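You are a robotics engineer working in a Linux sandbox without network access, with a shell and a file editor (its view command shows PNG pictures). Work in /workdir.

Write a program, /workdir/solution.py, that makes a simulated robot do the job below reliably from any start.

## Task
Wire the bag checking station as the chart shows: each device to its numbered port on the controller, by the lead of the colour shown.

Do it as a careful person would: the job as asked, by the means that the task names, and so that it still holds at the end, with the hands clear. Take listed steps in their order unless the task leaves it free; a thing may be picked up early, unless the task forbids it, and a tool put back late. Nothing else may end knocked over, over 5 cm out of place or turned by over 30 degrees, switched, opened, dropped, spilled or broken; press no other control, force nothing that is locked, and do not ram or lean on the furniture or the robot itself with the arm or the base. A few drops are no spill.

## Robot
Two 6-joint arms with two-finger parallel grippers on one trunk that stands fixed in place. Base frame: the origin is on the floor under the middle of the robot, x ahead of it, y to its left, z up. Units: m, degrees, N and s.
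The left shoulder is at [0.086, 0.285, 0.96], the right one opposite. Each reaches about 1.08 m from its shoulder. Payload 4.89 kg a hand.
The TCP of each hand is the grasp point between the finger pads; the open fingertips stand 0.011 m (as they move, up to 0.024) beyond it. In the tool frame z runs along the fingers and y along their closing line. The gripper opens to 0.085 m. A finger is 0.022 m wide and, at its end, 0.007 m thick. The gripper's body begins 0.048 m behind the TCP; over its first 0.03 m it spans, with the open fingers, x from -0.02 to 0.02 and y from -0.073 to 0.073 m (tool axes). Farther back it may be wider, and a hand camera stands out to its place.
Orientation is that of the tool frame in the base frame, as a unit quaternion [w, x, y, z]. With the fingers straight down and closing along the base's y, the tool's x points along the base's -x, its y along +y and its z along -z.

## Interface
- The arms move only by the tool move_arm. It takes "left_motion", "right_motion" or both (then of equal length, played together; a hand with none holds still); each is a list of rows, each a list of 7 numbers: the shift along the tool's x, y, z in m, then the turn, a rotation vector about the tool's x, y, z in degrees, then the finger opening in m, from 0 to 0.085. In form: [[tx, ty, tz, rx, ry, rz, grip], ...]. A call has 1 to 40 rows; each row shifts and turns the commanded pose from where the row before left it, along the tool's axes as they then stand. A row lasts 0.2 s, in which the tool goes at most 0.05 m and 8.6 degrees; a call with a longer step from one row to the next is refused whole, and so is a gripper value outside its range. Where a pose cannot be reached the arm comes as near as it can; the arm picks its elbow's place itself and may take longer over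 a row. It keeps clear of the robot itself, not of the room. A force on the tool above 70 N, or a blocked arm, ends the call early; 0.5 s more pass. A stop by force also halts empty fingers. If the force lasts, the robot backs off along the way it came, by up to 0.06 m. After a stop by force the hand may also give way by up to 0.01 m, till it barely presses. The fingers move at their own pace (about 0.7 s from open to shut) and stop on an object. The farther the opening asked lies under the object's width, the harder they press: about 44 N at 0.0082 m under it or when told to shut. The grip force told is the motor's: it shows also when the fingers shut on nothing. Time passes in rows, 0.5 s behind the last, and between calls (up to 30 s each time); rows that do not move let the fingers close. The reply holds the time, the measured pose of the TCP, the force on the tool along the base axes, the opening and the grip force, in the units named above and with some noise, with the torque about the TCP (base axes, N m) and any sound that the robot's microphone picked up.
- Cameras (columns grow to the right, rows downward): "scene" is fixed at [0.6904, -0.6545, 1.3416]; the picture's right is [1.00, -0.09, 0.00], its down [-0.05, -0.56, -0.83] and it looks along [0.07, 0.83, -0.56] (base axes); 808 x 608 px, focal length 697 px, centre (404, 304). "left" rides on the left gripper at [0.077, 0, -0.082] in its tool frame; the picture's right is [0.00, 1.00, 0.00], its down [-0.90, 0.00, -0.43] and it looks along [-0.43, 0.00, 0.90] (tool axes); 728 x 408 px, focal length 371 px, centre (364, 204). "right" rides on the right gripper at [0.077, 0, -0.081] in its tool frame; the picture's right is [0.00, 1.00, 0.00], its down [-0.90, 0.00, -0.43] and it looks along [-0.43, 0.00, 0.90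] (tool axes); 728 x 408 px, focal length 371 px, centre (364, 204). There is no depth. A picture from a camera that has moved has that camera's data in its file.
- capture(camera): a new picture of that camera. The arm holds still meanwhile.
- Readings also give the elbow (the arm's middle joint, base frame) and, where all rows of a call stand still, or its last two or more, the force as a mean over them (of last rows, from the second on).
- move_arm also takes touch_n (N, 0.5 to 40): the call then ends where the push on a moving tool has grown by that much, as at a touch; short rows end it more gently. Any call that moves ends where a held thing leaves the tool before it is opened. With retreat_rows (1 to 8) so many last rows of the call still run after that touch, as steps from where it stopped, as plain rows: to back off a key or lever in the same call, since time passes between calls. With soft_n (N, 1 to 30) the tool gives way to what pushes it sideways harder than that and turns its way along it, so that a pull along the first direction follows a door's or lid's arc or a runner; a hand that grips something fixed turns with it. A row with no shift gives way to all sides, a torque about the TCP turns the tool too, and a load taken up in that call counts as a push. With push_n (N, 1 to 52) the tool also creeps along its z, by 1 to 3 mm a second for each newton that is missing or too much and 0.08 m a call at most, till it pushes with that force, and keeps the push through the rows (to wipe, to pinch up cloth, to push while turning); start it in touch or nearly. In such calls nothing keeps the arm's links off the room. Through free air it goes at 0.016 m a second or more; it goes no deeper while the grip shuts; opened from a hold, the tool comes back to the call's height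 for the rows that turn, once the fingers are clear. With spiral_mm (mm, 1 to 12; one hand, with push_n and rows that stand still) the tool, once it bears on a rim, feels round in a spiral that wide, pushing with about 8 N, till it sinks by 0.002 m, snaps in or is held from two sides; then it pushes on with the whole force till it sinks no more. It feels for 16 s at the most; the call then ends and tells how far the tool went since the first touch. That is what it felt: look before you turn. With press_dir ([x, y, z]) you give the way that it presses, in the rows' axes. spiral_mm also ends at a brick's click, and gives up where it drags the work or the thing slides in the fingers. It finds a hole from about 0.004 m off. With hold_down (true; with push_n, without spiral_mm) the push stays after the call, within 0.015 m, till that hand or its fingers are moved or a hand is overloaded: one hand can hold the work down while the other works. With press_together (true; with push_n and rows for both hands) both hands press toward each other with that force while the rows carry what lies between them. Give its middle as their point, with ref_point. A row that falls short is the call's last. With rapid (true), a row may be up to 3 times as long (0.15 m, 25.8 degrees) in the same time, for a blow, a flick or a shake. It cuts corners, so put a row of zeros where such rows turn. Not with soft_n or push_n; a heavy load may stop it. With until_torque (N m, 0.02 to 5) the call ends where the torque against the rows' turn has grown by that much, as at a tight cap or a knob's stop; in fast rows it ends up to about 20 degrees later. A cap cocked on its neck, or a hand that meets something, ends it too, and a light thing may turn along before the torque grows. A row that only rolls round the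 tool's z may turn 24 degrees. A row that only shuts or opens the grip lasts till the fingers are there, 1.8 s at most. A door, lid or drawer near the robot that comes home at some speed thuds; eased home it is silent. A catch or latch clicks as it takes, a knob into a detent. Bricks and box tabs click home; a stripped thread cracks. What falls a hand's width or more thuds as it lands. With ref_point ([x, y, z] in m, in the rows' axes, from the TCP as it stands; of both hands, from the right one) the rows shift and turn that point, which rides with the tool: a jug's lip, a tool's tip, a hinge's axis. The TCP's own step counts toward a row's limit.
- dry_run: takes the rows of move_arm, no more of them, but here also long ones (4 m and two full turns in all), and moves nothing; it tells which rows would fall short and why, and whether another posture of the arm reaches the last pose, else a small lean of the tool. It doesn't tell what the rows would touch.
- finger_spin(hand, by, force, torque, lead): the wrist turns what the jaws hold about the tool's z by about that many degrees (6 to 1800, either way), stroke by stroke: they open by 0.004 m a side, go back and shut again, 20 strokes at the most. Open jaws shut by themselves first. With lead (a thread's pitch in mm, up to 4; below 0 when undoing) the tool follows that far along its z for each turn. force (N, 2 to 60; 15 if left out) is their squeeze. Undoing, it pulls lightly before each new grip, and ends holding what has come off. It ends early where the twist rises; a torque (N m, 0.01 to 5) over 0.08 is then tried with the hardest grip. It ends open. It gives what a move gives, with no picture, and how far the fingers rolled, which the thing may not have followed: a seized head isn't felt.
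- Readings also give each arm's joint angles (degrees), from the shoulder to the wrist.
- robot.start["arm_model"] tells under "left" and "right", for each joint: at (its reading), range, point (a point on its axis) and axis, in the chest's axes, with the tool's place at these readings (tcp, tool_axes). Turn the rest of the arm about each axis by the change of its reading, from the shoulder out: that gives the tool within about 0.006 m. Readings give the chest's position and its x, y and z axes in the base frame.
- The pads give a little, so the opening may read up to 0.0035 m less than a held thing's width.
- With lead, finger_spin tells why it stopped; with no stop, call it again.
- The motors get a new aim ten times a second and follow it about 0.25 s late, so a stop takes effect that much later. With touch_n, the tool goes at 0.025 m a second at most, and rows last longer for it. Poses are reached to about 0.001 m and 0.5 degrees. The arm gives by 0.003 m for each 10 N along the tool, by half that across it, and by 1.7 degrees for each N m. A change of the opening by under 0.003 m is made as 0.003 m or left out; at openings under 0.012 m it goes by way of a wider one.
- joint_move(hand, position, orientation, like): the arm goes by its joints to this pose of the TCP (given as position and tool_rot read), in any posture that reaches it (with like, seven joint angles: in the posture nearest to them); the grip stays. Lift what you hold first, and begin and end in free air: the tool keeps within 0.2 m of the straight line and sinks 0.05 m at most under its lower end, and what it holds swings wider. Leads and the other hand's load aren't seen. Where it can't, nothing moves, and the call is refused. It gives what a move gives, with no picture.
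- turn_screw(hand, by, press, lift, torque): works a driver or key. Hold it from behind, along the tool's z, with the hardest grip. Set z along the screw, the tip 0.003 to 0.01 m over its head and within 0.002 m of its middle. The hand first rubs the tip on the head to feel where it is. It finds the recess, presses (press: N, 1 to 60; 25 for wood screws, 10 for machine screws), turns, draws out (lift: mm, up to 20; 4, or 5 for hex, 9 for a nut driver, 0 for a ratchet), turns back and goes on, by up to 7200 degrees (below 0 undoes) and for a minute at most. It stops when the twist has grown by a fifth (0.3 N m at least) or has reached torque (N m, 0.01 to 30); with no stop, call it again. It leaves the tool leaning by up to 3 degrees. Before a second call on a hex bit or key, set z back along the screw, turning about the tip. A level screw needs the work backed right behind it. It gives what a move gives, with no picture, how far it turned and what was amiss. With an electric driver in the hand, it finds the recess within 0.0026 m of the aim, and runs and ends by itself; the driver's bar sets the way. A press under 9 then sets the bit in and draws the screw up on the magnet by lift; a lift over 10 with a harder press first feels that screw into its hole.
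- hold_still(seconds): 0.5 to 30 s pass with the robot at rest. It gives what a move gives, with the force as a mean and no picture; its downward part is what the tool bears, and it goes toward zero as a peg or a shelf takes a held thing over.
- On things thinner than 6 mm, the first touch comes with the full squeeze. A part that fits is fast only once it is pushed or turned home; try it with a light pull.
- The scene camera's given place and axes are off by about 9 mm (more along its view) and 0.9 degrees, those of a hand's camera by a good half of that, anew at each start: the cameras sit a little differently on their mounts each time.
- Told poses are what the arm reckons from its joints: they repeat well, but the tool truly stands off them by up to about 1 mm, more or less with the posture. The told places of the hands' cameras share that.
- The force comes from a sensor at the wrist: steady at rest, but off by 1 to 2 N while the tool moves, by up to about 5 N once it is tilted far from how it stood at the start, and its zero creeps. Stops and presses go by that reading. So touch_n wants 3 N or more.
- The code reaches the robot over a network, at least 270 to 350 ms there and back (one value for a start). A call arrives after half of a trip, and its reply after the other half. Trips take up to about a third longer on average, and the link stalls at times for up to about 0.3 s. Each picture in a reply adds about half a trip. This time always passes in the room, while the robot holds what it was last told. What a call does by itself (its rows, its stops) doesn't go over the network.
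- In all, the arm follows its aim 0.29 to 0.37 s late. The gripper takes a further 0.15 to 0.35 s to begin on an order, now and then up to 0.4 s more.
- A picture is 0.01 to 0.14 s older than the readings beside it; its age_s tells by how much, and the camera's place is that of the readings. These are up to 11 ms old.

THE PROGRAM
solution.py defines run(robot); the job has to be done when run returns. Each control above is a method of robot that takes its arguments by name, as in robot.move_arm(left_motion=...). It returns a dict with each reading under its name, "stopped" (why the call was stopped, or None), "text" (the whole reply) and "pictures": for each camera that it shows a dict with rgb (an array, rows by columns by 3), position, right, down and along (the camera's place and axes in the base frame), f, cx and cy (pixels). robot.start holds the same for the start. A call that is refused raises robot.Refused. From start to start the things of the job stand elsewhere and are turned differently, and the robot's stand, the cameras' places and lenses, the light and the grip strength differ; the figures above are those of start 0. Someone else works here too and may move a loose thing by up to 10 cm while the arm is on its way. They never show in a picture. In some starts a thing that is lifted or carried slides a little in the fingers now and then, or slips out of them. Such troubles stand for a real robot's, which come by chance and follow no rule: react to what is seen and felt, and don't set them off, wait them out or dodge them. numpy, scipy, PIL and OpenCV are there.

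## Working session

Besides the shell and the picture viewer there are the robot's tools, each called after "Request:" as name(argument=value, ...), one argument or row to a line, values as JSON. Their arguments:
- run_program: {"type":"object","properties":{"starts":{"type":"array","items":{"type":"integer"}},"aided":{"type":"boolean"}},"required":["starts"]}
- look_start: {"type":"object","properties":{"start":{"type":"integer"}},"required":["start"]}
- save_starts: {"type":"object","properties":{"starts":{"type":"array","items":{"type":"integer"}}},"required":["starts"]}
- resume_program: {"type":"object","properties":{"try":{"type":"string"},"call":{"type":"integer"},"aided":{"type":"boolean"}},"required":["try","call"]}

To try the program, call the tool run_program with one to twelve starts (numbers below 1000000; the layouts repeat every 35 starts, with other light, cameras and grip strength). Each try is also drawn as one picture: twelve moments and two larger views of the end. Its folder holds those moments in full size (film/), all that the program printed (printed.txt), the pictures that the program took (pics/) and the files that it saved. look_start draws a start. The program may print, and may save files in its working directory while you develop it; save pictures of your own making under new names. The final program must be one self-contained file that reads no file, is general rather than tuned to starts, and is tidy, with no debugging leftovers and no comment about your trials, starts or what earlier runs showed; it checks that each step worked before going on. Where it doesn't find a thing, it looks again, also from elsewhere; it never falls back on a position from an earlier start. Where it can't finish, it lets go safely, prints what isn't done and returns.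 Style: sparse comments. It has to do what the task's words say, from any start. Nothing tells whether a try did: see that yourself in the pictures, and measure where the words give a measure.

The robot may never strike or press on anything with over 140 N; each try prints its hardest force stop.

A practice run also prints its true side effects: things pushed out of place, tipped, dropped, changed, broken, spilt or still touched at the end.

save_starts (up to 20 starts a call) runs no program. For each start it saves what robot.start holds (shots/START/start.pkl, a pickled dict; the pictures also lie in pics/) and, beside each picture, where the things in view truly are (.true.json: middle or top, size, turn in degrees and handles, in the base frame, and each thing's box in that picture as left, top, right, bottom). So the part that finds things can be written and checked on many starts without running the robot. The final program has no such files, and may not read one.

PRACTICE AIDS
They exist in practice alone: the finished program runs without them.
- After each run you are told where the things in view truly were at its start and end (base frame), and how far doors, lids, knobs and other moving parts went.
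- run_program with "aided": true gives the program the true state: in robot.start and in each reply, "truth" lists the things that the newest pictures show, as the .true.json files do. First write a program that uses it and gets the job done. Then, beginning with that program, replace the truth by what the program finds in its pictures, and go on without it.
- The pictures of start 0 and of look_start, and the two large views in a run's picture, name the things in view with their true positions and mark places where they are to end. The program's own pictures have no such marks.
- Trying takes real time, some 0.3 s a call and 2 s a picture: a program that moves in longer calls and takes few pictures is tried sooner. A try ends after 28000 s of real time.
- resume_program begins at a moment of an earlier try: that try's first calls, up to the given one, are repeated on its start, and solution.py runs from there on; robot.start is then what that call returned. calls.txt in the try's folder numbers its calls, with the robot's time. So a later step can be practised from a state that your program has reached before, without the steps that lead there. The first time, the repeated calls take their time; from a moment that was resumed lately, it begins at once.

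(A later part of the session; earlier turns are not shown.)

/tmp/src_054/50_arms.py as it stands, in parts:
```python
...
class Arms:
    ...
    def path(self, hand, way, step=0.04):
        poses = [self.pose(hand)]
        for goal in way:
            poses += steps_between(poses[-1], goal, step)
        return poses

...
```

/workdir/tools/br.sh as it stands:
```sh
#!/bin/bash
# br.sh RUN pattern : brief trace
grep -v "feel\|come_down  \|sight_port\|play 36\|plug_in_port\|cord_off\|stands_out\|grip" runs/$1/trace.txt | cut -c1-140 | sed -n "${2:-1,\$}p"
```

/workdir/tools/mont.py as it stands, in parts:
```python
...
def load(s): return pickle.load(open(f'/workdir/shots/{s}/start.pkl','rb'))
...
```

```bash
cd /workdir && cat src/25_chart.py src/30_plug.py src/35_table.py
```

```text
# ---------------------------------------------------------------- the chart

def word_shapes(grey):
    """A line of dark lettering cut to its extent and brought to one size, with and without its outer strokes."""
    ink = 1 - grey / np.maximum(cv2.morphologyEx(grey, cv2.MORPH_CLOSE, np.ones((11, 11))), 1)
    height = len(ink)
    _, _, boxes, middles = cv2.connectedComponentsWithStats((ink > 0.45 * np.percentile(ink, 98)).astype(np.uint8))
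    letters = [box for box, middle in zip(boxes[1:], middles[1:])
               if 0.2 * height < box[3] < 0.75 * height and abs(middle[1] - height / 2) < 0.25 * height]
    lines = []
    for box in sorted(letters, key=lambda box: box[0]):
        if not lines or box[0] - max(b[0] + b[2] for b in lines[-1]) > 0.9 * box[3]:
            lines.append([])
        lines[-1].append(box)
    line = np.array(max(lines, key=lambda line: sum(box[4] for box in line), default=[]))
    shapes = []
    for part in (line, line[1:], line[:-1], line[1:-1]):
        if len(part):
            top, bottom = int(np.median(part[:, 1])), int(np.median(part[:, 1] + part[:, 3]))
            cut = ink[top:bottom, part[0, 0]:(part[:, 0] + part[:, 2]).max()]
            if cut.shape[1] > 5 * cut.shape[0] > 0:
                shape = cv2.GaussianBlur(cv2.resize(cut, (160, 16), interpolation=cv2.INTER_AREA), (0, 0), 1.3)
                shape -= shape.mean(1, keepdims=True)
                shapes.append(shape / (np.linalg.norm(shape) + 1e-9))
    return shapes


def likeness(firsts, seconds):
    return max((float((np.roll(a, shift, 1) * b).sum()) for a in firsts for b in seconds for shift in (-2, -1, 0, 1, 2)),
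               default=0.0)


def device_label(views, front, port):
    """The lettering over a device's port, from each view that shows most of its place."""
    strip = Strip(front, port.place + 0.019 * UP, 0.07, 0.011, 0.0004)
    return [shape for view in views if strip.draw(view, view.clear()).mean() > 0.7 for shape in word_shapes(strip.draw(view))]


def colour_bars(view, colour):
    """Both ends of each level stroke of a colour, the end on the robot's left first."""
    count, labels, boxes, _ = cv2.connectedComponentsWithStats(colour_mask(view, colour))
    bars = []
    for k in range(1, count):
        if boxes[k, 2] > 30 and boxes[k, 2] > 2.5 * boxes[k, 3]:
            cells = np.argwhere(labels == k)[:, ::-1]
            part = (cells[:, 0] - boxes[k, 0]) / boxes[k, 2]
            bars.append(np.array([cells[part > 0.86].mean(0), cells[part < 0.14].mean(0)]))
    return bars


def read_chart(view):
    """Top to bottom, each row's lead colour and the lettering of its device."""
    choices = [[]]
    for colour in HUES:
        choices = [rows + [(colour, bar)] for rows in choices for bar in colour_bars(view, colour)]
    grid = np.array([[end, row] for row in range(4) for end in range(2)], np.float32)
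    best = (1.5, None, None)
    for rows in choices:
        rows.sort(key=lambda row: -view.rays(row[1][0])[1][2])
        ends = np.vstack([bar for _, bar in rows]).astype(np.float32)
        plane = cv2.findHomography(grid, ends)[0]
        if plane is not None:
            miss = np.abs(cv2.perspectiveTransform(grid[None], plane)[0] - ends).max()
            best = min(best, (miss, rows, plane), key=lambda item: item[0])
    _, rows, plane = best
    if rows is None:
        raise Trouble("the chart's four rows were not found")
    chart = []
    for number, (colour, _) in enumerate(rows):
        cut = plane @ np.array([[2.1 / 400, 0, 1.05], [0, 0.8 / 50, number - 0.4], [0, 0, 1]])
        grey = cv2.warpPerspective(view.grey.astype(np.float32), cut, (400, 50), flags=cv2.INTER_CUBIC | cv2.WARP_INVERSE_MAP)
        chart.append((colour, word_shapes(grey)))
    return chart


# ---------------------------------------------------------------- plugs

def ring(x, radius):
    angles = np.arange(16) * np.pi / 8
    return np.c_[np.full(16, x), radius * np.cos(angles), radius * np.sin(angles)]


def rounded_box(half, radius):
    steps = np.vstack([np.eye(3), np.sqrt(0.5) * (1 - np.eye(3))]) * radius
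    return np.vstack([(np.array(half) - radius + steps) * signs for signs in box_corners(*[(-1, 1)] * 3)])


class Model:
    """A plug about the middle of its body, x toward its tip."""

    def __init__(self, shape, length, width, height, tip):
        self.length, self.width, self.height, self.tip = length, width, height, tip
        half = length / 2
        self.boot = np.vstack([ring(-half, 0.0036), ring(-half - 0.011, 0.0026), ring(-half - 0.016, 0.0026)])
        if shape == "square":
            self.body = rounded_box((half, width / 2, height / 2), 0.0012)
            self.metal = box_corners((half, half + tip), (-0.006, 0.006), (-0.004, 0.004))
        else:
            self.body = np.vstack([ring(half, width / 2), ring(-half + 0.001, width / 2), ring(-half, width / 2 - 0.001)])
            self.metal = np.vstack([ring(half, 0.0028), ring(half + tip, 0.002)])


MODELS = {"square": Model("square", 0.028, 0.016, 0.014, 0.012), "round": Model("round", 0.028, 0.014, 0.014, 0.009)}


@dataclass(eq=False)
class Plug:
    """pose holds the body's middle, then heading, pitch (tip up) and roll."""
    colour: str
    shape: str
    pose: np.ndarray
    fit: float = 0.0

    @property
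    def model(self):
        return MODELS[self.shape]

    @property
    def place(self):
        return self.pose[:3]

    @property
    def heading(self):
        return self.pose[3]

    def points(self, local, pose=None):
        pose = self.pose if pose is None else pose
        axes = Rotation.from_euler("ZYX", pose[3:] * [1, -1, 1], degrees=True).as_matrix()
        return pose[:3] + np.asarray(local) @ axes.T

    def turned_round(self):
        return replace(self, pose=np.r_[self.place, wrap(self.heading + 180), -self.pose[4:]])

    def tip(self):
        return self.points([self.model.length / 2 + self.model.tip, 0, 0])


def sample(image, pixels):
    return ndimage.map_coordinates(image, [pixels[..., 1], pixels[..., 0]], order=1, mode="constant", output=np.float32)


def depth_inside(corners, pixels):
    """How far pixels lie inside the convex hull of the corners."""
    hull = cv2.convexHull(corners.astype(np.float32))[:, 0]
    edges = np.roll(hull, -1, 0) - hull
    inward = np.c_[-edges[:, 1], edges[:, 0]] / (np.linalg.norm(edges, axis=1, keepdims=True) + 1e-9)
    return (pixels @ inward.T - (hull * inward).sum(1)).min(1)


def outline(view, plug, count=64):
    """Points of the body on its outline in the view, with the outward ways there."""
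    body = plug.model.body
    corners = view.pixels(plug.points(body))
    order = cv2.convexHull(corners.astype(np.float32), returnPoints=False)[:, 0]
    edges = corners[np.roll(order, -1)] - corners[order]
    lengths = np.linalg.norm(edges, axis=1) + 1e-9
    ends = np.cumsum(lengths)
    at = (np.arange(count) + 0.5) / count * ends[-1]
    edge = np.searchsorted(ends, at)
    part = (1 - (ends[edge] - at) / lengths[edge])[:, None]
    local = body[order[edge]] * (1 - part) + body[np.roll(order, -1)[edge]] * part
    outward = np.c_[edges[edge, 1], -edges[edge, 0]] / lengths[edge, None]
    pixels = view.pixels(plug.points(local))
    keep = depth_inside(view.pixels(plug.points(plug.model.boot)), pixels) < -1.5
    if (view.pose()[0] - plug.place) @ toward(plug.heading) > plug.model.length / 2:
        keep &= depth_inside(view.pixels(plug.points(plug.model.metal)), pixels) < -1.0
    height, width = view.grey.shape
    keep &= np.all((pixels > 3) & (pixels < (width - 4, height - 4)), axis=1)
    return local[keep], pixels[keep], outward[keep]


def colour_edges(view, colour, pixels, outward, reach):
    """How far outward the colour ends at each pixel; NaN where it does not."""
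    steps = np.arange(-reach - 3, reach + 3.01, 0.5)
    line = pixels[:, None] + steps[:, None] * outward[:, None]
    level = sample(chroma(view, colour), line)
    inside = sample(colour_mask(view, colour), line)
    fall = -ndimage.gaussian_filter1d(level, 1.2, axis=1, order=1)
    middle = slice(6, len(steps) - 6)
    ends = (inside[:, :-12] + inside[:, 2:-10] > 1.2) & (level[:, 12:] < 0.45 * level[:, 1:-11])
    best = np.argmax(fall[:, middle] * ends * np.exp(-0.5 * (steps[middle] / reach) ** 2), axis=1)
    rows = np.arange(len(pixels))
    a, b, c = (fall[rows, best + 6 + k] for k in (-1, 0, 1))
    found = steps[best + 6] + 0.5 * np.clip(0.5 * (a - c) / np.minimum(a - 2 * b + c, -1e-9), -1, 1)
    return np.where(ends[rows, best] & (b > 0), found, np.nan)


def fit_plug(views, plug, slack, reaches=(0.005, 0.003, 0.0015, 0.001), anchor=None):
    """Moves the model till its outline lies on the colour's edge; slack tells how far each figure may be off."""
    anchor = plug.pose.copy() if anchor is None else anchor
    plug, slack = Plug(plug.colour, plug.shape, plug.pose.copy()), np.array(slack, float)
    for reach in reaches:
        marks, total = [], 0
        for view in views:
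            scale = view.lens[0, 0] / np.linalg.norm(plug.place - view.pose()[0])
            local, pixels, outward = outline(view, plug)
            total += len(local)
            if len(local):
                shift = colour_edges(view, plug.colour, pixels, outward, max(2.0, round(reach * scale)))
                ok = np.isfinite(shift)
                marks.append((view, local[ok], pixels[ok] + shift[ok, None] * outward[ok], outward[ok], scale))
        if sum(len(mark[1]) for mark in marks) < 12:
            return plug

        def misses(pose):
            return np.concatenate([((view.pixels(plug.points(local, pose)) - edge) * outward).sum(1) / scale
                                   for view, local, edge, outward, scale in marks])

        soft = max(0.0003, reach / 3)
        plug.pose = least_squares(lambda pose: np.r_[soft * np.arcsinh(misses(pose) / soft) / 0.0008, (pose - anchor) / slack],
                                  plug.pose, x_scale=[0.001] * 3 + [3.0] * 3, max_nfev=6).x
    plug.fit = float(np.exp(-0.5 * (misses(plug.pose) / 0.0008) ** 2).sum() / max(total, 40))
    return plug


# ---------------------------------------------------------------- what lies on the table

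def cover(view, parts, grow=0):
    """1 on the pixels of these convex pieces."""
    mask = np.zeros(view.grey.shape, np.uint8)
    for part in parts:
        corners = np.clip(view.pixels(part), -3e3, 3e3) * 16
        cv2.fillConvexPoly(mask, cv2.convexHull(corners.astype(np.int32)), 1, shift=4)
    return cv2.dilate(mask, disc(grow))


def disc(radius):
    return cv2.getStructuringElement(cv2.MORPH_ELLIPSE, (2 * round(radius) + 1,) * 2)


def magnification(view, place):
    return view.lens[0, 0] / np.linalg.norm(place - view.pose()[0])


def evidence(view, colour):
    """1 on the colour, 0 off it, a half where another lead or the hand may hide it."""
    if ("evidence", colour) not in view.kept:
        others = cv2.dilate(np.max([colour_mask(view, c) for c in HUES if c != colour], 0), disc(1))
        level = np.where(colour_mask(view, colour), 1.0, 0.5 * others)
        view.kept["evidence", colour] = np.where(view.clear(), level - 0.5, 0.0).astype(np.float32)
    return view.kept["evidence", colour]


def lying_scores(views, colour, shape, places, headings):
    """How well a level plug explains the colour at each place and heading, from -1 to 1."""
    model = MODELS[shape]
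    x, y = model.length / 2, model.width / 2
    groups = [(0.40, [(a * x, b * y, 0, 0) for a in (-0.8, -0.4, 0, 0.4, 0.8) for b in (-0.7, 0, 0.7)]),
              (0.20, [(-x - a, 0, 0, 0) for a in (0.004, 0.008, 0.012, 0.016)]),
              (-0.15, [(x, b * y, 1, 0) for b in (-0.6, 0, 0.6)] + [(x + 0.004, 0, 1, 0)]),
              (-0.15, [(a * x, b * y, 0, b) for a in (-0.7, 0, 0.7) for b in (-1, 1)]),
              (-0.10, [(-x - a, b * y, -1, 0) for a in (0.001, 0.006) for b in (-1, 1)])]
    marks = np.array([mark for _, group in groups for mark in group])
    weights = np.concatenate([[weight / len(group)] * len(group) for weight, group in groups])
    axes = np.array([turn("z", heading)[:, :2] for heading in headings])
    offsets, outward = (np.einsum("hij,mj->hmi", axes, marks[:, k:k + 2]) for k in (0, 2))
    total = 0
    for view in views:
        sight = places - view.pose()[0]
        lean = np.einsum("hmi,pi->phm", outward, sight / np.abs(sight[:, 2:]))
        points = places[:, None, None] + offsets + outward * (0.002 + 0.4 * model.height * np.abs(lean))[..., None]
        total = total + 2 * sample(evidence(view, colour), view.pixels(points)) @ weights
    return total / len(views)


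def plug_parts(plug):
    return [plug.points(part) for part in (plug.model.body, plug.model.boot, plug.model.metal)]


def likeliest_plugs(view, colour, shape, height, front):
    """Rough poses of what looks like plugs at this height."""
    cell, corner = 0.002, front.at(-0.8, height)
    flat = view.flatten(evidence(view, colour) + 0.5, corner, front.rightward * cell, -front.inward * cell, (800, 220))
    own = view.flatten(colour_mask(view, colour), corner, front.rightward * cell, -front.inward * cell, (800, 220))
    filled = cv2.filter2D(flat, -1, disc(3) / disc(3).sum(), borderType=cv2.BORDER_CONSTANT)
    some = cv2.filter2D(own.astype(np.float32), -1, disc(3) / disc(3).sum(), borderType=cv2.BORDER_CONSTANT)
    rows, columns = np.nonzero((filled > 0.7) & (some > 0.35) & ~cv2.erode(own, disc(11)).astype(bool))
    if not len(rows):
        return []
    places = (corner + np.outer(columns, front.rightward * cell) - np.outer(rows, front.inward * cell))[:1500]
    headings = np.arange(-180, 180, 10.0)
    scores = lying_scores([view], colour, shape, places, headings)
    found = []
    while scores.max() > 0.45 and len(found) < 6:
        k, h = np.unravel_index(np.argmax(scores), scores.shape)
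        found.append(Plug(colour, shape, np.r_[places[k], headings[h], 0, 0]))
        scores[np.linalg.norm(places - places[k], axis=1) < 0.011] = -1
    return found


def shows(view, plug):
    return sample(view.clear(), view.pixels(plug.points(plug.model.body))).mean() > 0.9


def apart(first, second):
    """The least distance between the axes of two plugs' bodies."""
    axis = np.outer(np.linspace(-0.011, 0.011, 7), [1, 0, 0])
    return cKDTree(first.points(axis)).query(second.points(axis))[0].min()


def find_plugs(views, colour, shape, table, front, seated=()):
    """The loose plugs of a lead, the surest first; a seated one only counts as hiding what lies under it."""
    found = []
    hidden = {view: cover(view, [part for plug in seated for part in plug_parts(plug)], 2) for view in views}
    for view in views:
        evidence(view, colour)[hidden[view] > 0] = 0.0
    for view in views:
        for guess in likeliest_plugs(view, colour, shape, table + MODELS[shape].height / 2, front):
            if any(np.linalg.norm(guess.place - plug.place) < 0.004 and abs(wrap(guess.heading - plug.heading)) < 20
                   and plug.fit > 0.7 for plug in found):
                continue
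            if sample(hidden[view], view.pixels(guess.place[None]))[0]:
                continue
            showing = [v for v in views if shows(v, guess)]
            slack = [0.01, 0.01, 0.004 if len(showing) > 1 else 0.001, 20, 6, 6 if shape == "square" else 0.1]
            plug = fit_plug(showing, guess, slack) if showing else guess
            if plug.fit > 0.3:
                if plug.place[2] < guess.place[2] + 0.003:
                    plug = fit_plug(showing, plug, [0.01, 0.01, 0.0002, *slack[3:]], (0.002, 0.001), guess.pose)
                likeness = lying_scores(showing, colour, shape, plug.place[None], [plug.heading])[0, 0]
                plug.fit = min(plug.fit, 1.0) * likeness
                found.append(plug)
    plugs = []
    for plug in sorted(found, key=lambda plug: -plug.fit):
        if plug.fit > 0.2 and front.gap(plug.place) > 0.004 and all(apart(plug, other) > 0.009 for other in plugs):
            plugs.append(plug)
    return plugs[:2 - len(seated)]


def look_again(view, plug, front):
    """The plug as a close view has it."""
    guesses = [plug] + [guess for guess in likeliest_plugs(view, plug.colour, plug.shape, plug.place[2], front)
                        if np.linalg.norm(guess.place - plug.place) < 0.01 and abs(wrap(guess.heading - plug.heading)) < 45]
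    slack = [0.01, 0.01, 0.0007, 20, 4, 6 if plug.shape == "square" else 0.1]
    found = max((fit_plug([view], guess, slack) for guess in guesses), key=lambda found: found.fit)
    if found.fit < 0.4 or np.linalg.norm(found.place - plug.place) > 0.008:
        raise Trouble("the plug is no longer where it was")
    return found


def fit_held(view, plug, held):
    """The plug between the fingers, which may have slid or swung in them; a swing too small to be seen well is none."""
    place, axes = view.tool
    heading = heading_of(axes[:, 1]) - 90
    pitch = np.degrees(np.arctan2(axes[:, 2] @ toward(heading), -axes[2, 2])) - TILT
    best = None
    for slide, swing in ((0, 0), (0.006, 0), (-0.006, 0), (0, 20), (0, -20)):
        middle = place + axes @ held + slide * toward(heading)
        guess = Plug(plug.colour, plug.shape, np.r_[middle, heading, pitch + swing, 0])
        found = fit_plug([view], guess, [0.003, 0.002, 0.003, 1, 6, 1], reaches=(0.004, 0.002, 0.001, 0.001))
        if best is None or found.fit > best.fit + 0.03:
            best = found
        if best.fit > 0.9:
            break
    if best.fit < 0.5:
        raise Trouble("the plug does not sit well in the fingers")
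    if -4 < best.pose[4] - pitch < 6:
        best.pose[4] = pitch
        best = fit_plug([view], best, [0.003, 0.002, 0.003, 1, 0.1, 1], reaches=(0.001, 0.001))
    return best


def plug_in_port(view, seat):
    """The plug where it shows in its port, home or part way out."""
    guesses = [Plug(seat.colour, seat.shape, np.r_[seat.points([-out, 0, 0]), seat.pose[3:]]) for out in (0.0, 0.006)]
    return max((fit_plug([view], guess, [0.004, 0.002, 0.0003, 5, 2, 2]) for guess in guesses), key=lambda found: found.fit)


def cord_offset(view, colour, pinch, table):
    """The shift across the fingers that brings the cord midway between them."""
    across, steps = toward(pinch.heading + 90), np.arange(-0.008, 0.0081, 0.0005)
    middle = pinch.point * [1, 1, 0] + (table + 0.002) * UP - 0.006 * (pinch.tilt > 0) * toward(pinch.heading)
    points = middle + np.multiply.outer(steps, across) + np.multiply.outer([-0.004, 0, 0.004], toward(pinch.heading))[:, None]
    levels = ndimage.gaussian_filter1d(sample(colour_mask(view, colour), view.pixels(points)).mean(0), 3)
    best = np.argmax(levels * (1 - 30 * np.abs(steps)))
    if levels[best] < 0.5:
        raise Trouble("the cord is no longer where it was")
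    return steps[best] * across
```

Request:
run_program(
  starts=[341,364],
)

```text
start 341: the program ran to its end; ended at 1648 s after 925 calls; force stops 0; side effects: check green lead a on the floor; check green lead b on the floor; picture: runs/059_start341/film.png
truly, at the start (base frame, m): blue lead middle [0.665, 0.343, 0.743]; blue plug middle [0.665, 0.206, 0.747], turned -170.0 degrees; blue plug middle [0.713, 0.214, 0.747], turned -170.0 degrees; yellow lead middle [0.712, -0.125, 0.743]; yellow plug middle [0.662, 0.032, 0.747], turned 9.0 degrees; yellow plug middle [0.709, 0.04, 0.747], turned 9.0 degrees; red lead middle [0.774, 0.39, 0.743]; red plug middle [0.764, 0.225, 0.747], turned -175.0 degrees; red plug middle [0.812, 0.229, 0.747], turned -175.0 degrees; green lead middle [0.818, -0.014, 0.743]; green plug middle [0.764, 0.112, 0.747], turned 13.0 degrees; green plug middle [0.811, 0.123, 0.747], turned 13.0 degrees
truly, at the end (base frame, m): blue lead middle [0.742, 0.262, 0.76]; blue plug middle [0.872, 0.185, 0.778], turned -90.0 degrees; blue plug middle [0.872, 0.315, 0.778], turned -90.0 degrees; yellow lead middle [0.74, -0.05, 0.754]; yellow plug middle [0.871, 0.135, 0.778], turned -90.0 degrees; yellow plug middle [0.87, -0.235, 0.778], turned -90.0 degrees; red lead middle [0.74, 0.268, 0.756]; red plug middle [0.87, 0.085, 0.778], turned -90.0 degrees; red plug middle [0.871, 0.455, 0.778], turned -89.0 degrees; green lead middle [0.536, -0.281, 0.012]; green plug middle [0.417, -0.188, 0.01], turned 48.0 degrees; green plug middle [0.458, -0.407, 0.008], turned -79.0 degrees
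yellow lead: there is no room to take the plug
green lead: nothing was seen to hang from the table
green lead: nothing was seen to hang from the table
green lead: nothing was seen to hang from the table
green lead: nothing was seen to hang from the table
green lead: nothing was seen to hang from the table
green lead: nothing was seen to hang from the table
green lead: nothing was seen to hang from the table
green lead: nothing was seen to hang from the table
green lead: nothing was seen to hang from the table
green lead: nothing was seen to hang from the table
green lead: nothing was seen to hang from the table
green lead: nothing was seen to hang from the table
green lead: nothing was seen to hang from the table
green lead: nothing was seen to hang from the table
green lead: nothing was seen to hang from the table
green lead: nothing was seen to hang from the table
green lead: nothing was seen to hang from the table
green lead: nothing was seen to hang from the table
green lead: nothing was seen to hang from the table
green lead: nothing was seen to hang from the table
green lead: nothing was seen to hang from the table
green lead: nothing was seen to hang from the table
green lead: nothing was seen to hang from the table
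green lead: nothing was seen to hang from the table
green lead: nothing was seen to hang from the table
green lead: nothing was seen to hang from the table
green lead: nothing was seen to hang from the table
green lead: nothing was seen to hang from the table
green lead: nothing was seen to hang from the table
green lead: nothing was seen to hang from the table
green lead: nothing was seen to hang from the table
green lead: nothing was seen to hang from the table
green lead: nothing was seen to hang from the table
green lead: nothing was seen to hang from the table
green lead: nothing was seen to hang from the table
green lead: nothing was seen to hang from the table
Not done: the green lead is not home in the controller's port 4
Not done: the green lead is not home in its device

start 364: the program ran to its end; ended at 858 s after 382 calls; force stops 0; side effects: none; picture: runs/059_start364/film.png
truly, at the start (base frame, m): blue lead middle [0.74, 0.445, 0.743]; blue plug middle [0.661, 0.334, 0.747], turned 155.0 degrees; blue plug middle [0.704, 0.313, 0.747], turned 155.0 degrees; yellow lead middle [0.772, -0.046, 0.743]; yellow plug middle [0.68, 0.094, 0.747], turned 28.0 degrees; yellow plug middle [0.712, 0.102, 0.747], turned 25.0 degrees; red lead middle [0.83, 0.463, 0.743]; red plug middle [0.763, 0.312, 0.747], turned 164.0 degrees; red plug middle [0.81, 0.299, 0.747], turned 164.0 degrees; green lead middle [0.826, -0.031, 0.744]; green plug middle [0.818, 0.105, 0.747], turned -2.0 degrees; green plug middle [0.861, 0.102, 0.747], turned -7.0 degrees
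truly, at the end (base frame, m): blue lead middle [0.748, 0.35, 0.761]; blue plug middle [0.872, 0.285, 0.778], turned -90.0 degrees; blue plug middle [0.872, 0.415, 0.778], turned -90.0 degrees; yellow lead middle [0.758, 0.065, 0.762]; yellow plug middle [0.871, 0.235, 0.778], turned -90.0 degrees; yellow plug middle [0.869, -0.134, 0.778], turned -92.0 degrees; red lead middle [0.788, 0.389, 0.765]; red plug middle [0.871, 0.185, 0.778], turned 90.0 degrees; red plug middle [0.87, 0.555, 0.778], turned -90.0 degrees; green lead middle [0.827, 0.034, 0.762]; green plug middle [0.872, 0.005, 0.779], turned 90.0 degrees; green plug middle [0.872, 0.135, 0.778], turned 90.0 degrees; cracked wheel middle [0.771, -0.54, 0.824], turned -90.0 degrees
```

```bash
cd /workdir && tools/br.sh 059_start341 1,130
```

```text
 33   touch_table  -> None 0.7401543735346198
 43   touch_table  -> None 0.7396543735346197
 43 LEADS [(1, 'blue', 'P(0.1851,0.7769) P(0.3153,0.7768)'), (2, 'yellow', 'P(0.1351,0.7767) P(-0.2365,0.7771)'), (3, 'red', 'P(0.0851,0.776
 43   find_plugs  -> b(0.7123,0.2160,0.7471 h-80 p1 r3 f0.92) b(0.6648,0.2082,0.7471 h-80 p-1 r-1 f0.90) 
 43   find_plugs  -> y(0.7095,0.0394,0.7467 h99 p1 r0 f0.95) y(0.6620,0.0320,0.7467 h99 p1 r-0 f0.95) 
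 43   find_plugs  -> r(0.7640,0.2253,0.7471 h-86 p2 r0 f0.92) r(0.8117,0.2292,0.7471 h-85 p-0 r-0 f0.91) 
 43   find_plugs  -> g(0.7645,0.1092,0.7466 h103 p-1 r-3 f0.93) g(0.8114,0.1204,0.7466 h102 p-2 r-4 f0.93) 
 43   order  -> green yellow red blue 
 43 STEP green
 49   find_plugs  -> g(0.7643,0.1091,0.7466 h103 p-1 r-3 f0.94) g(0.8110,0.1202,0.7467 h103 p-1 r-5 f0.92) 
 49   plan_grasp  -> None 
 49   plan_grasp  -> None 
 49   best  -> L(G(0.810,0.126 h103 t15 w0.025 c28) swing-2 draw0 -> g(0.6910,0.1202,0.7467 h101 p0 r0 f0.00)) 
 51   look_again  -> g(0.8111,0.1201,0.7463 h103 p-2 r0 f0.99) 
 57 STEP green
 63   find_plugs  -> g(0.7598,0.1169,0.7466 h75 p-5 r-3 f0.94) g(0.6929,0.1190,0.7466 h111 p-1 r-3 f0.92) 
 63   plan_grasp  -> G(0.759,0.115 h75 t20 w0.032 c0) 
 63   plan_grasp  -> G(0.694,0.117 h111 t20 w0.032 c0) 
 63 CONNECT green right g(0.7598,0.1169,0.7466 h75 p-5 r-3 f0.94) P(-0.0963,0.7772)
 65   look_again  -> g(0.7599,0.1165,0.7463 h76 p-2 r0 f0.99) 
 65   plan_grasp  -> G(0.759,0.115 h76 t20 w0.032 c0) 
 71   fit_held  -> g(0.8447,-0.0971,0.7768 h0 p0 r-0 f0.97) 
 78 STEP green
 84   find_plugs  -> g(0.6789,0.0661,0.7466 h107 p3 r-7 f0.58) 
 84   plan_grasp  -> G(0.681,0.065 h107 t20 w0.024 c20) 
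 84 CONNECT green right g(0.6789,0.0661,0.7466 h107 p3 r-7 f0.58) P(0.0352,0.7769)
 86   look_again  -> g(0.6775,0.0660,0.7465 h108 p2 r-5 f0.87) 
 86   plan_grasp  -> G(0.680,0.065 h108 t20 w0.024 c17) 
 92 HAND_OVER green g(0.6775,0.0660,0.7465 h108 p2 r-5 f0.87) P(0.0352,0.7769)
 95   look_again  -> g(0.6799,0.0673,0.7464 h107 p-1 r-5 f0.90) 
108   fit_held  -> g(0.8420,0.0327,0.7753 h-0 p0 r0 f0.97) 
114 STEP yellow
120   find_plugs  -> y(0.6610,0.0316,0.7467 h101 p1 r-0 f0.95) y(0.7086,0.0354,0.7466 h90 p1 r-0 f0.93) 
120   plan_grasp  -> G(0.709,0.033 h90 t20 w0.030 c0) 
120   plan_grasp  -> G(0.661,0.030 h101 t20 w0.030 c0) 
120 CONNECT yellow right y(0.7086,0.0354,0.7466 h90 p1 r-0 f0.93) P(-0.2365,0.7771)
122   look_again  -> y(0.7090,0.0349,0.7465 h90 p-1 r0 f0.80) 
122   plan_grasp  -> None 
122   !! pick there is no room to take the plug
123 STEP yellow
129   find_plugs  -> y(0.6611,0.0316,0.7467 h101 p1 r-0 f0.95) y(0.7087,0.0354,0.7467 h90 p0 r-0 f0.94) 
129   best  -> L(G(0.709,0.035 h-90 t0 w0.023 c15) swing-1 draw0 -> y(0.7087,0.0654,0.7467 h90 p0 r0 f0.00)) 
131   look_again  -> y(0.7088,0.0350,0.7465 h90 p1 r-0 f0.99) 
137 STEP yellow
143   find_plugs  -> y(0.6597,0.0396,0.7467 h89 p2 r-0 f0.94) y(0.7091,0.0649,0.7467 h90 p0 r0 f0.94) 
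143   plan_grasp  -> G(0.709,0.063 h90 t20 w0.030 c0) 
143   plan_grasp  -> G(0.660,0.038 h89 t20 w0.030 c0) 
143 CONNECT yellow right y(0.7091,0.0649,0.7467 h90 p0 r0 f0.94) P(-0.2365,0.7771)
145   look_again  -> y(0.7093,0.0647,0.7465 h90 p-1 r0 f0.99) 
145   plan_grasp  -> G(0.709,0.063 h90 t20 w0.030 c0) 
151   fit_held  -> y(0.8453,-0.2379,0.7781 h-0 p-0 r-0 f0.92) 
157 STEP yellow
163   find_plugs  -> y(0.6642,-0.0315,0.7467 h71 p-6 r-0 f0.59) 
163   plan_grasp  -> None 
163   best  -> L(G(0.666,-0.026 h71 t30 w0.023 c95) swing1 draw0 -> y(0.6792,0.0285,0.7467 h72 p0 r0 f0.00)) 
165   look_again  -> y(0.6649,-0.0315,0.7464 h71 p-1 r-0 f0.81) 
171 STEP yellow
174   play None [ 0.7181 -0.0801  1.0801] [-0.6, 0.1, -1.6] pop, pop 
177   find_plugs  -> y(0.6805,0.0291,0.7467 h71 p1 r-0 f0.95) 
177   plan_grasp  -> G(0.680,0.027 h71 t20 w0.030 c0) 
177 CONNECT yellow left y(0.6805,0.0291,0.7467 h71 p1 r-0 f0.95) P(0.1351,0.7767)
178   play None [ 0.4992 -0.4303  1.04  ] [-0.1, 2.2, 1.1] thud, thud 
180   look_again  -> y(0.6808,0.0294,0.7468 h71 p-2 r0 f0.97) 
180   plan_grasp  -> G(0.680,0.027 h71 t20 w0.030 c0) 
186   fit_held  -> y(0.8441,0.1351,0.7754 h-0 p-0 r-0 f0.90) 
213 STEP green
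220   find_plugs  ->  
220   overhang  -> [0.5933, -0.1993, 0.7417] 
220   overhang  -> [0.5933, -0.1993, 0.7417] 
226   !! hanging_pinch nothing was seen to hang from the table
227 STEP green
233   find_plugs  ->  
233   overhang  -> [0.5933, -0.1993, 0.7417] 
233   overhang  -> [0.5933, -0.1993, 0.7417] 
239   !! hanging_pinch nothing was seen to hang from the table
240 STEP green
246   find_plugs  ->  
246   overhang  -> [0.5933, -0.1983, 0.7417] 
246   overhang  -> [0.5933, -0.1983, 0.7417] 
252   !! hanging_pinch nothing was seen to hang from the table
253 STEP green
259   find_plugs  ->  
259   overhang  -> [0.5933, -0.1993, 0.7417] 
259   overhang  -> [0.5933, -0.1993, 0.7417] 
265   !! hanging_pinch nothing was seen to hang from the table
266 STEP green
272   find_plugs  ->  
272   overhang  -> [0.5933, -0.1983, 0.7417] 
272   overhang  -> [0.5933, -0.1983, 0.7417] 
278   !! hanging_pinch nothing was seen to hang from the table
279 STEP green
285   find_plugs  ->  
285   overhang  -> [0.5933, -0.1993, 0.7417] 
285   overhang  -> [0.5933, -0.1993, 0.7417] 
291   !! hanging_pinch nothing was seen to hang from the table
292 STEP green
298   find_plugs  ->  
298   overhang  -> [0.5933, -0.2003, 0.7417] 
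298   overhang  -> [0.5933, -0.2003, 0.7417] 
304   !! hanging_pinch nothing was seen to hang from the table
305 STEP green
311   find_plugs  ->  
311   overhang  -> [0.5933, -0.1993, 0.7417] 
311   overhang  -> [0.5933, -0.1993, 0.7417] 
317   !! hanging_pinch nothing was seen to hang from the table
318 STEP green
324   find_plugs  ->  
324   overhang  -> [0.5933, -0.1993, 0.7417] 
324   overhang  -> [0.5933, -0.1993, 0.7417] 
330   !! hanging_pinch nothing was seen to hang from the table
331 STEP red
338   find_plugs  -> r(0.7638,0.2254,0.7471 h-87 p5 r0 f0.92) r(0.8116,0.2291,0.7471 h-85 p0 r0 f0.90) 
338   plan_grasp  -> G(0.811,0.231 h-85 t20 w0.030 c0) 
338   plan_grasp  -> G(0.764,0.227 h-87 t20 w0.030 c0) 
338 CONNECT red left r(0.8116,0.2291,0.7471 h-85 p0 r0 f0.90) P(0.4557,0.7768)
340   look_again  -> r(0.8123,0.2304,0.7467 h-85 p-3 r0 f0.98) 
340   plan_grasp  -> G(0.812,0.232 h-85 t20 w0.030 c0) 
346   fit_held  -> r(0.8470,0.4551,0.7755 h-1 p0 r-0 f0.90) 
352 STEP red
358   find_plugs  -> r(0.7456,0.3524,0.7470 h-68 p5 r0 f0.91) 
358   plan_grasp  -> G(0.745,0.354 h-68 t20 w0.030 c0) 
358 CONNECT red left r(0.7456,0.3524,0.7470 h-68 p5 r0 f0.91) P(0.0851,0.7768)
360   look_again  -> r(0.7454,0.3536,0.7466 h-66 p-3 r0 f0.98) 
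360   plan_grasp  -> G(0.745,0.355 h-66 t20 w0.030 c0) 
366   fit_held  -> r(0.8450,0.0852,0.7750 h-1 p-0 r-0 f0.89) 
372 STEP blue
378   find_plugs  -> b(0.7124,0.2158,0.7471 h-80 p1 r3 f0.85) b(0.6651,0.2081,0.7471 h-80 p1 r-1 f0.84) 
378   plan_grasp  -> None 
378   best  -> L(G(0.710,0.230 h100 t15 w0.025 c63) swing18 draw0 -> b(0.7574,0.2158,0.7471 h-62 p0 r0 f0.00)) 
380   look_again  -> b(0.7133,0.2153,0.7468 h-80 p2 r1 f0.85) 
```

View /workdir/runs/059_start341/film.png

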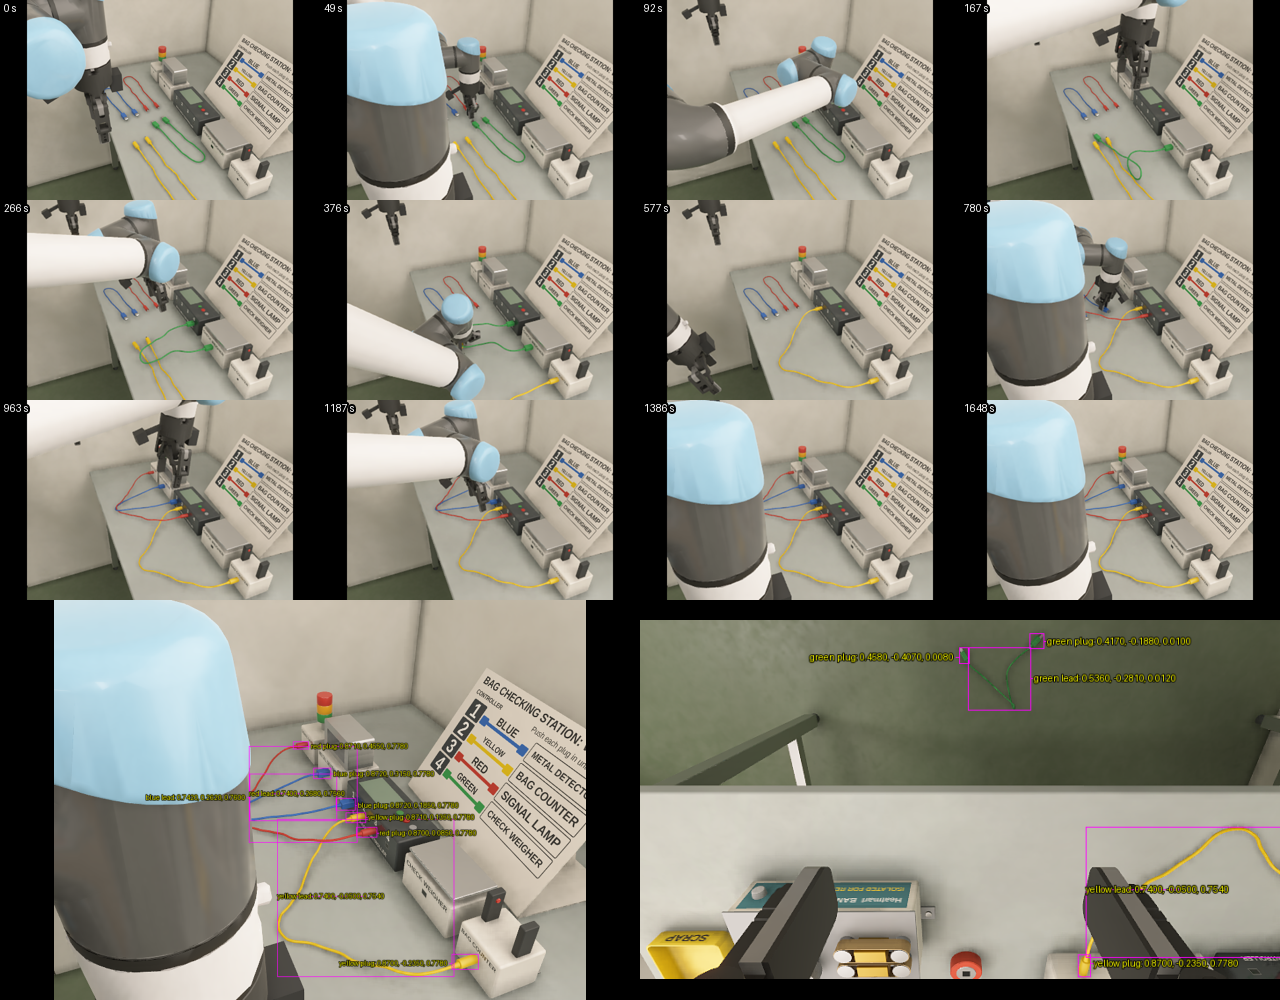

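```bash
cd /workdir && sed -n '/^157 STEP/,/^180/p' runs/059_start341/trace.txt | cut -c1-200; ls runs/059_start341/pics | sed -n '60,110p' | tr '\n' ' '; cat tools/show.py
```

```text
157 STEP yellow
163   find_plugs  -> y(0.6642,-0.0315,0.7467 h71 p-6 r-0 f0.59) 
163   plan_grasp  -> None 
163   best  -> L(G(0.666,-0.026 h71 t30 w0.023 c95) swing1 draw0 -> y(0.6792,0.0285,0.7467 h72 p0 r0 f0.00)) 
165   look_again  -> y(0.6649,-0.0315,0.7464 h71 p-1 r-0 f0.81) 
167   feel  -> False [ 0.6632 -0.0368  0.7683] F[-0.6, -1.1, 0.2]
167   come_down  -> False 
168   grip right 0.0000 -> None (0.0141, 27.1)
170   grip right 0.0261 -> None (0.0256, 0.3)
171 STEP yellow
174   play None [ 0.7181 -0.0801  1.0801] [-0.6, 0.1, -1.6] pop, pop 
177   find_plugs  -> y(0.6805,0.0291,0.7467 h71 p1 r-0 f0.95) 
177   plan_grasp  -> G(0.680,0.027 h71 t20 w0.030 c0) 
177 CONNECT yellow left y(0.6805,0.0291,0.7467 h71 p1 r-0 f0.95) P(0.1351,0.7767)
178   play None [ 0.4992 -0.4303  1.04  ] [-0.1, 2.2, 1.1] thud, thud 
180   look_again  -> y(0.6808,0.0294,0.7468 h71 p-2 r0 f0.97) 
078_right.png 080_right.json 080_right.png 083_right.json 083_right.png 091_right.json 091_right.png 101_right.json 101_right.png 104_right.json 104_right.png 106_right.json 106_right.png 108_right.json 108_right.png 119_left.json 119_left.png 136_right.json 136_right.png 145_right.json 145_right.png 147_right.json 147_right.png 149_right.json 149_right.png 151_right.json 151_right.png 155_right.json 155_right.png 157_right.json 157_right.png 159_right.json 159_right.png 161_right.json 161_right.png 171_right.json 171_right.png 173_right.json 173_right.png 175_right.json 175_right.png 177_right.json 177_right.png 185_right.json 185_right.png 193_right.json 193_right.png 196_right.json 196_right.png 198_right.json 198_right.png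 exec(open('/workdir/tools/load.py').read())
ims=[]
for a in sys.argv[1:]:
    run,ks=a.split(':');R=Run(run).setup()
    for k in ks.split(','):
        v=R.before(int(k),1)[0];ims.append(label(v.rgb,f'{run[-2:]}:{v.n}'))
mont(ims,2,'/workdir/view/a.png')
```

```bash
cd /workdir && python tools/show.py 059_start341:160,163,165,173,175,177 && python - <<'E'
import pickle,numpy as np
L=pickle.load(open('/workdir/runs/059_start341/log.pkl','rb'))
for i in range(163,181):
    n,kw,r=L[i]
    print(i,n,{k:(len(v) if isinstance(v,list) else v) for k,v in kw.items()},r.get('t'),r.get('right_position'),r.get('right_wrist_force'),r.get('right_gripper_width'),r.get('heard'))
E
```

```text
163 capture {'camera': 'right'} None None None None None
164 move_arm {'right_motion': 15} 361.9 [0.6544, -0.059, 0.8063] [-0.7, -1.8, -0.7] 0.0405 None
165 capture {'camera': 'right'} None None None None None
166 move_arm {'right_motion': 1} 364.4 [0.6595, -0.0471, 0.7872] [-1.3, -0.7, -0.3] 0.0224 None
167 move_arm {'right_motion': 8, 'touch_n': 3.5} 366.9 [0.6632, -0.0368, 0.7683] [-0.6, -1.1, 0.2] 0.0224 None
168 move_arm {'right_motion': 2} 368.7 [0.6632, -0.0369, 0.7683] [-0.6, -1.1, 0.5] 0.0141 None
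169 move_arm {'right_motion': 6, 'touch_n': 5.5} 375.8 [0.6785, 0.0235, 0.7687] [-0.1, -0.6, -0.2] 0.0141 None
170 move_arm {'right_motion': 2} 377.6 [0.6784, 0.0235, 0.7686] [-0.1, -0.6, 0.0] 0.0256 None
171 move_arm {'right_motion': 5} 379.6 [0.6746, -0.0005, 0.9028] [17.4, 1.3, -16.9] 0.0283 None
172 move_arm {'right_motion': 10} 382.6 [0.7334, 0.0152, 0.9286] [13.0, 2.4, -19.1] 0.0825 None
173 capture {'camera': 'right'} None None None None None
174 move_arm {'right_motion': 5} 385.2 [0.7181, -0.0801, 1.0801] [-0.6, 0.1, -1.6] 0.0851 pop, pop
175 capture {'camera': 'right'} None None None None None
176 move_arm {'right_motion': 5} 388.1 [0.7351, 0.0256, 0.9395] [0.2, 0.3, -0.5] 0.0851 None
177 capture {'camera': 'right'} None None None None None
178 move_arm {'right_motion': 14} 392.8 [0.4992, -0.4303, 1.04] [-0.1, 2.2, 1.1] 0.0851 thud, thud
179 move_arm {'left_motion': 14} 396.6 [0.4992, -0.4298, 1.0403] [-0.7, 1.4, 1.1] 0.0851 None
180 capture {'camera': 'left'} None None None None None
```

View /workdir/view/a.png

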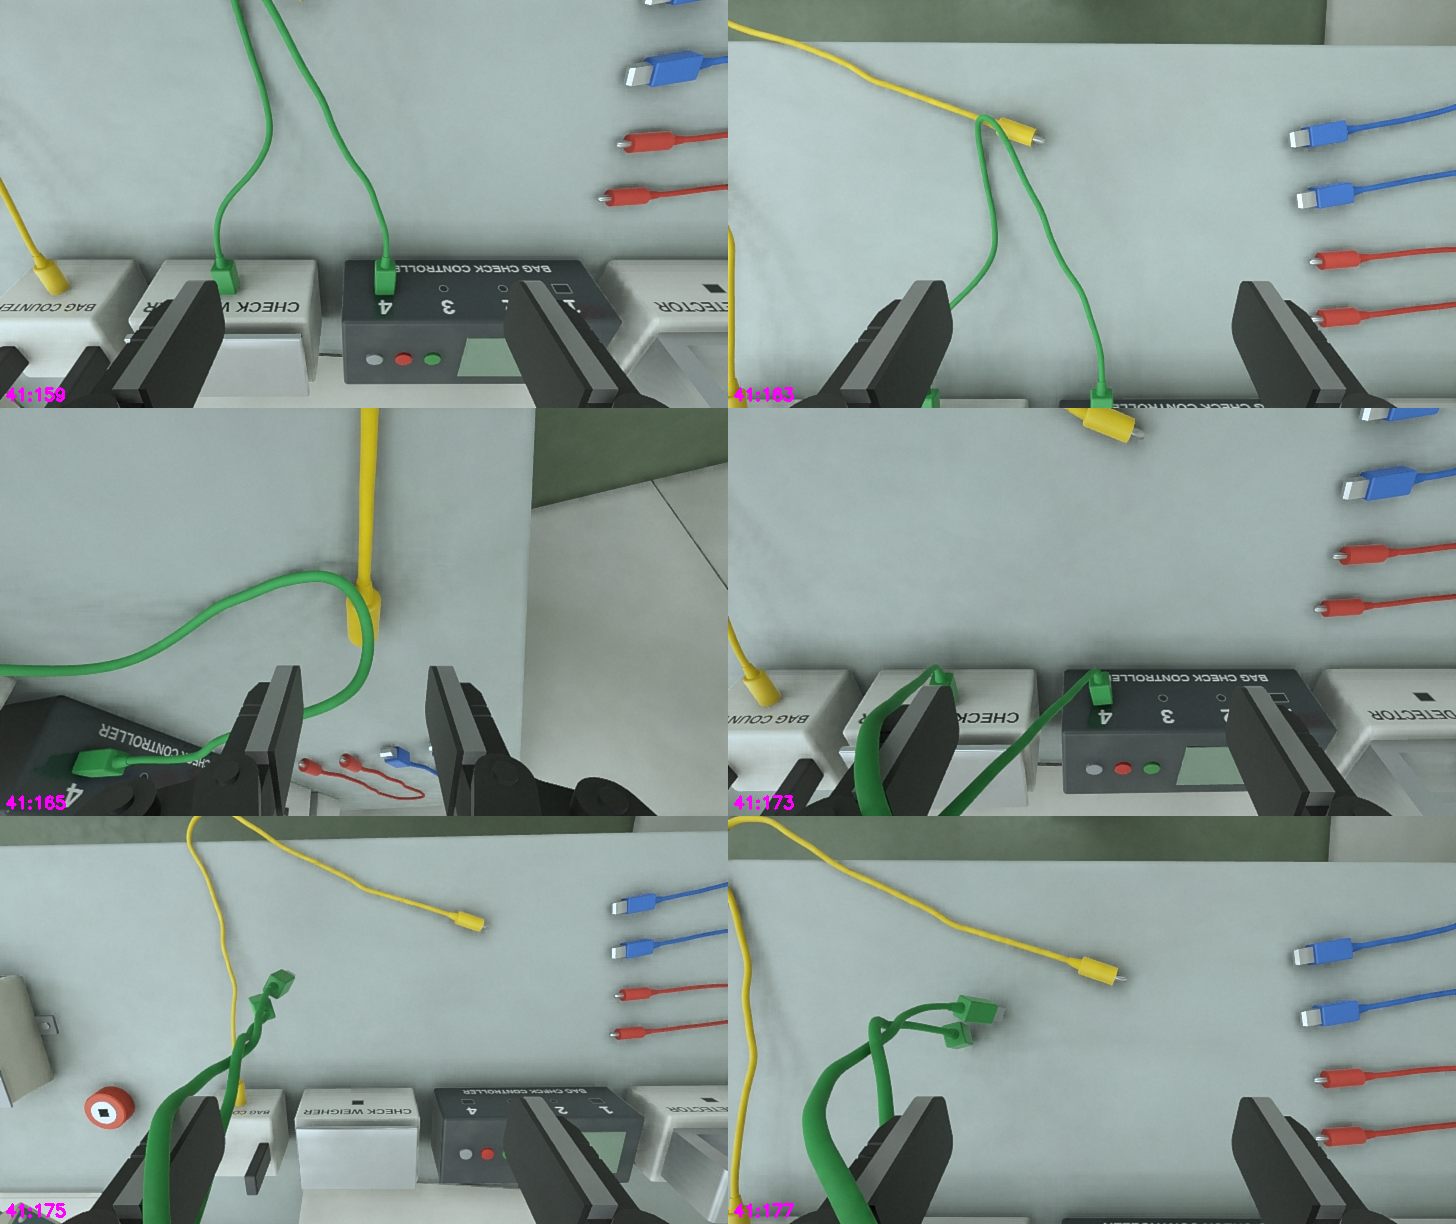

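```bash
cd /workdir && cat tools/t_snare.py; cat > tools/t_pull.py <<'E'
import pickle,numpy as np,glob,os,re
allf=[]
for d in sorted(glob.glob('/workdir/runs/0[3-5]*')):
    p=d+'/log.pkl'
    if not os.path.exists(p): continue
    try: L=pickle.load(open(p,'rb'))
    except Exception as e: continue
    hits=[]
    for i,(n,kw,r) in enumerate(L):
        if n!='move_arm': continue
        for h in('left','right'):
            m=kw.get(h+'_motion')
            if m and m[-1][6]>0 and 'touch_n' not in kw:
                f=np.array(r[h+'_wrist_force']);allf.append(np.linalg.norm(f))
                if np.linalg.norm(f)>5.5: hits.append((i,h[0],np.round(f).tolist(),round(r[h+'_position'][2],2)))
        if 'pop' in str(r.get('heard')): hits.append((i,'POP'))
    if hits: print(os.path.basename(d),hits[:8])
print(len(allf),np.percentile(allf,[50,90,99,99.9]))
E
python tools/t_pull.py
```

```text
exec(open('/workdir/tools/load.py').read())
import re
from multiprocessing import Pool
PP=re.compile(r'(\d+) CONNECT (\w+) (\w+) \w\(([-\d.]+),([-\d.]+),([-\d.]+) h(-?\d+).*P\(([-\d.]+),')
def work(run):
    out=[]
    try:
        R=Run(run).setup();L=open(R.dir+'/trace.txt').read().split('\n');cnt={}
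        for i,l in enumerate(L):
            m=PP.search(l)
            if not m: continue
            n=int(m[1]);c=m[2];views=R.before(n,3);b=R.benches[views[0].hand]
            place=np.array([float(m[k]) for k in (4,5,6)])
            for w in cnt:
                if w==c or len(cnt[w])<2: continue
                if min(cnt[w])<float(m[8])<max(cnt[w]): continue
                tree=Clutter(views,place,colours=[w]).footprint(b,place)
                if tree.n==0: continue
                hits=[tree.query((place+np.outer(np.arange(0,.2,.003),toward(b.front.heading+a)))[:,:2])[0].min()<.003 for a in (90,135,180,225,270)]
                if sum(hits)>=5: out.append((run,n,c,w,sum(hits)))
            nxt=next((k for k in range(i+1,len(L)) if ' STEP ' in L[k] or 'plug_in_port' in L[k]),len(L))
            if any('snap' in x for x in L[i:nxt]): cnt.setdefault(c,set()).add(float(m[8]))
        tr=[x.strip()[:60] for x in L if '!!' in x and ('carry' in x or 'insert' in x) or ' pop' in x]
    except Exception as e: return run,[repr(e)],[]
    return run,out,tr
runs=[r.split('/')[-1] for r in sorted(glob.glob('/workdir/runs/0*')) if r.split('/')[-1][:3] in ('030','035','036','037','038','041','049','050','051')]
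with Pool(4) as p:
    for run,out,tr in p.imap(work,runs):
        if out or tr: print(run,int(run.split('start')[1])%35,[o[1:4] if isinstance(o,tuple) else o for o in out],tr,flush=True)
print(len(runs))
037_start184 [(168, 'l', [-5.0, 2.0, 4.0], 0.79), (169, 'l', [-9.0, 2.0, 4.0], 0.79)]
043_start201 [(15, 'r', [-3.0, -1.0, -4.0], 0.78), (17, 'r', [-4.0, -1.0, -5.0], 0.91), (34, 'r', [-4.0, -1.0, -5.0], 0.91)]
045_start201 [(15, 'r', [-4.0, 0.0, -6.0], 0.78), (16, 'r', [-4.0, 1.0, -7.0], 0.91)]
050_start274 [(398, 'POP')]
058_start294 [(49, 'POP'), (92, 'r', [5.0, 1.0, 5.0], 0.77), (124, 'r', [6.0, 1.0, 5.0], 0.77), (160, 'r', [4.0, -0.0, 4.0], 0.84), (168, 'r', [4.0, 0.0, 6.0], 0.77)]
059_start341 [(171, 'r', [17.0, 1.0, -17.0], 0.9), (172, 'r', [13.0, 2.0, -19.0], 0.93), (174, 'POP')]
059_start364 [(214, 'r', [19.0, 2.0, -9.0], 0.91)]
14465 [1.02469508 2.03469899 3.7206988  5.47030987]
```

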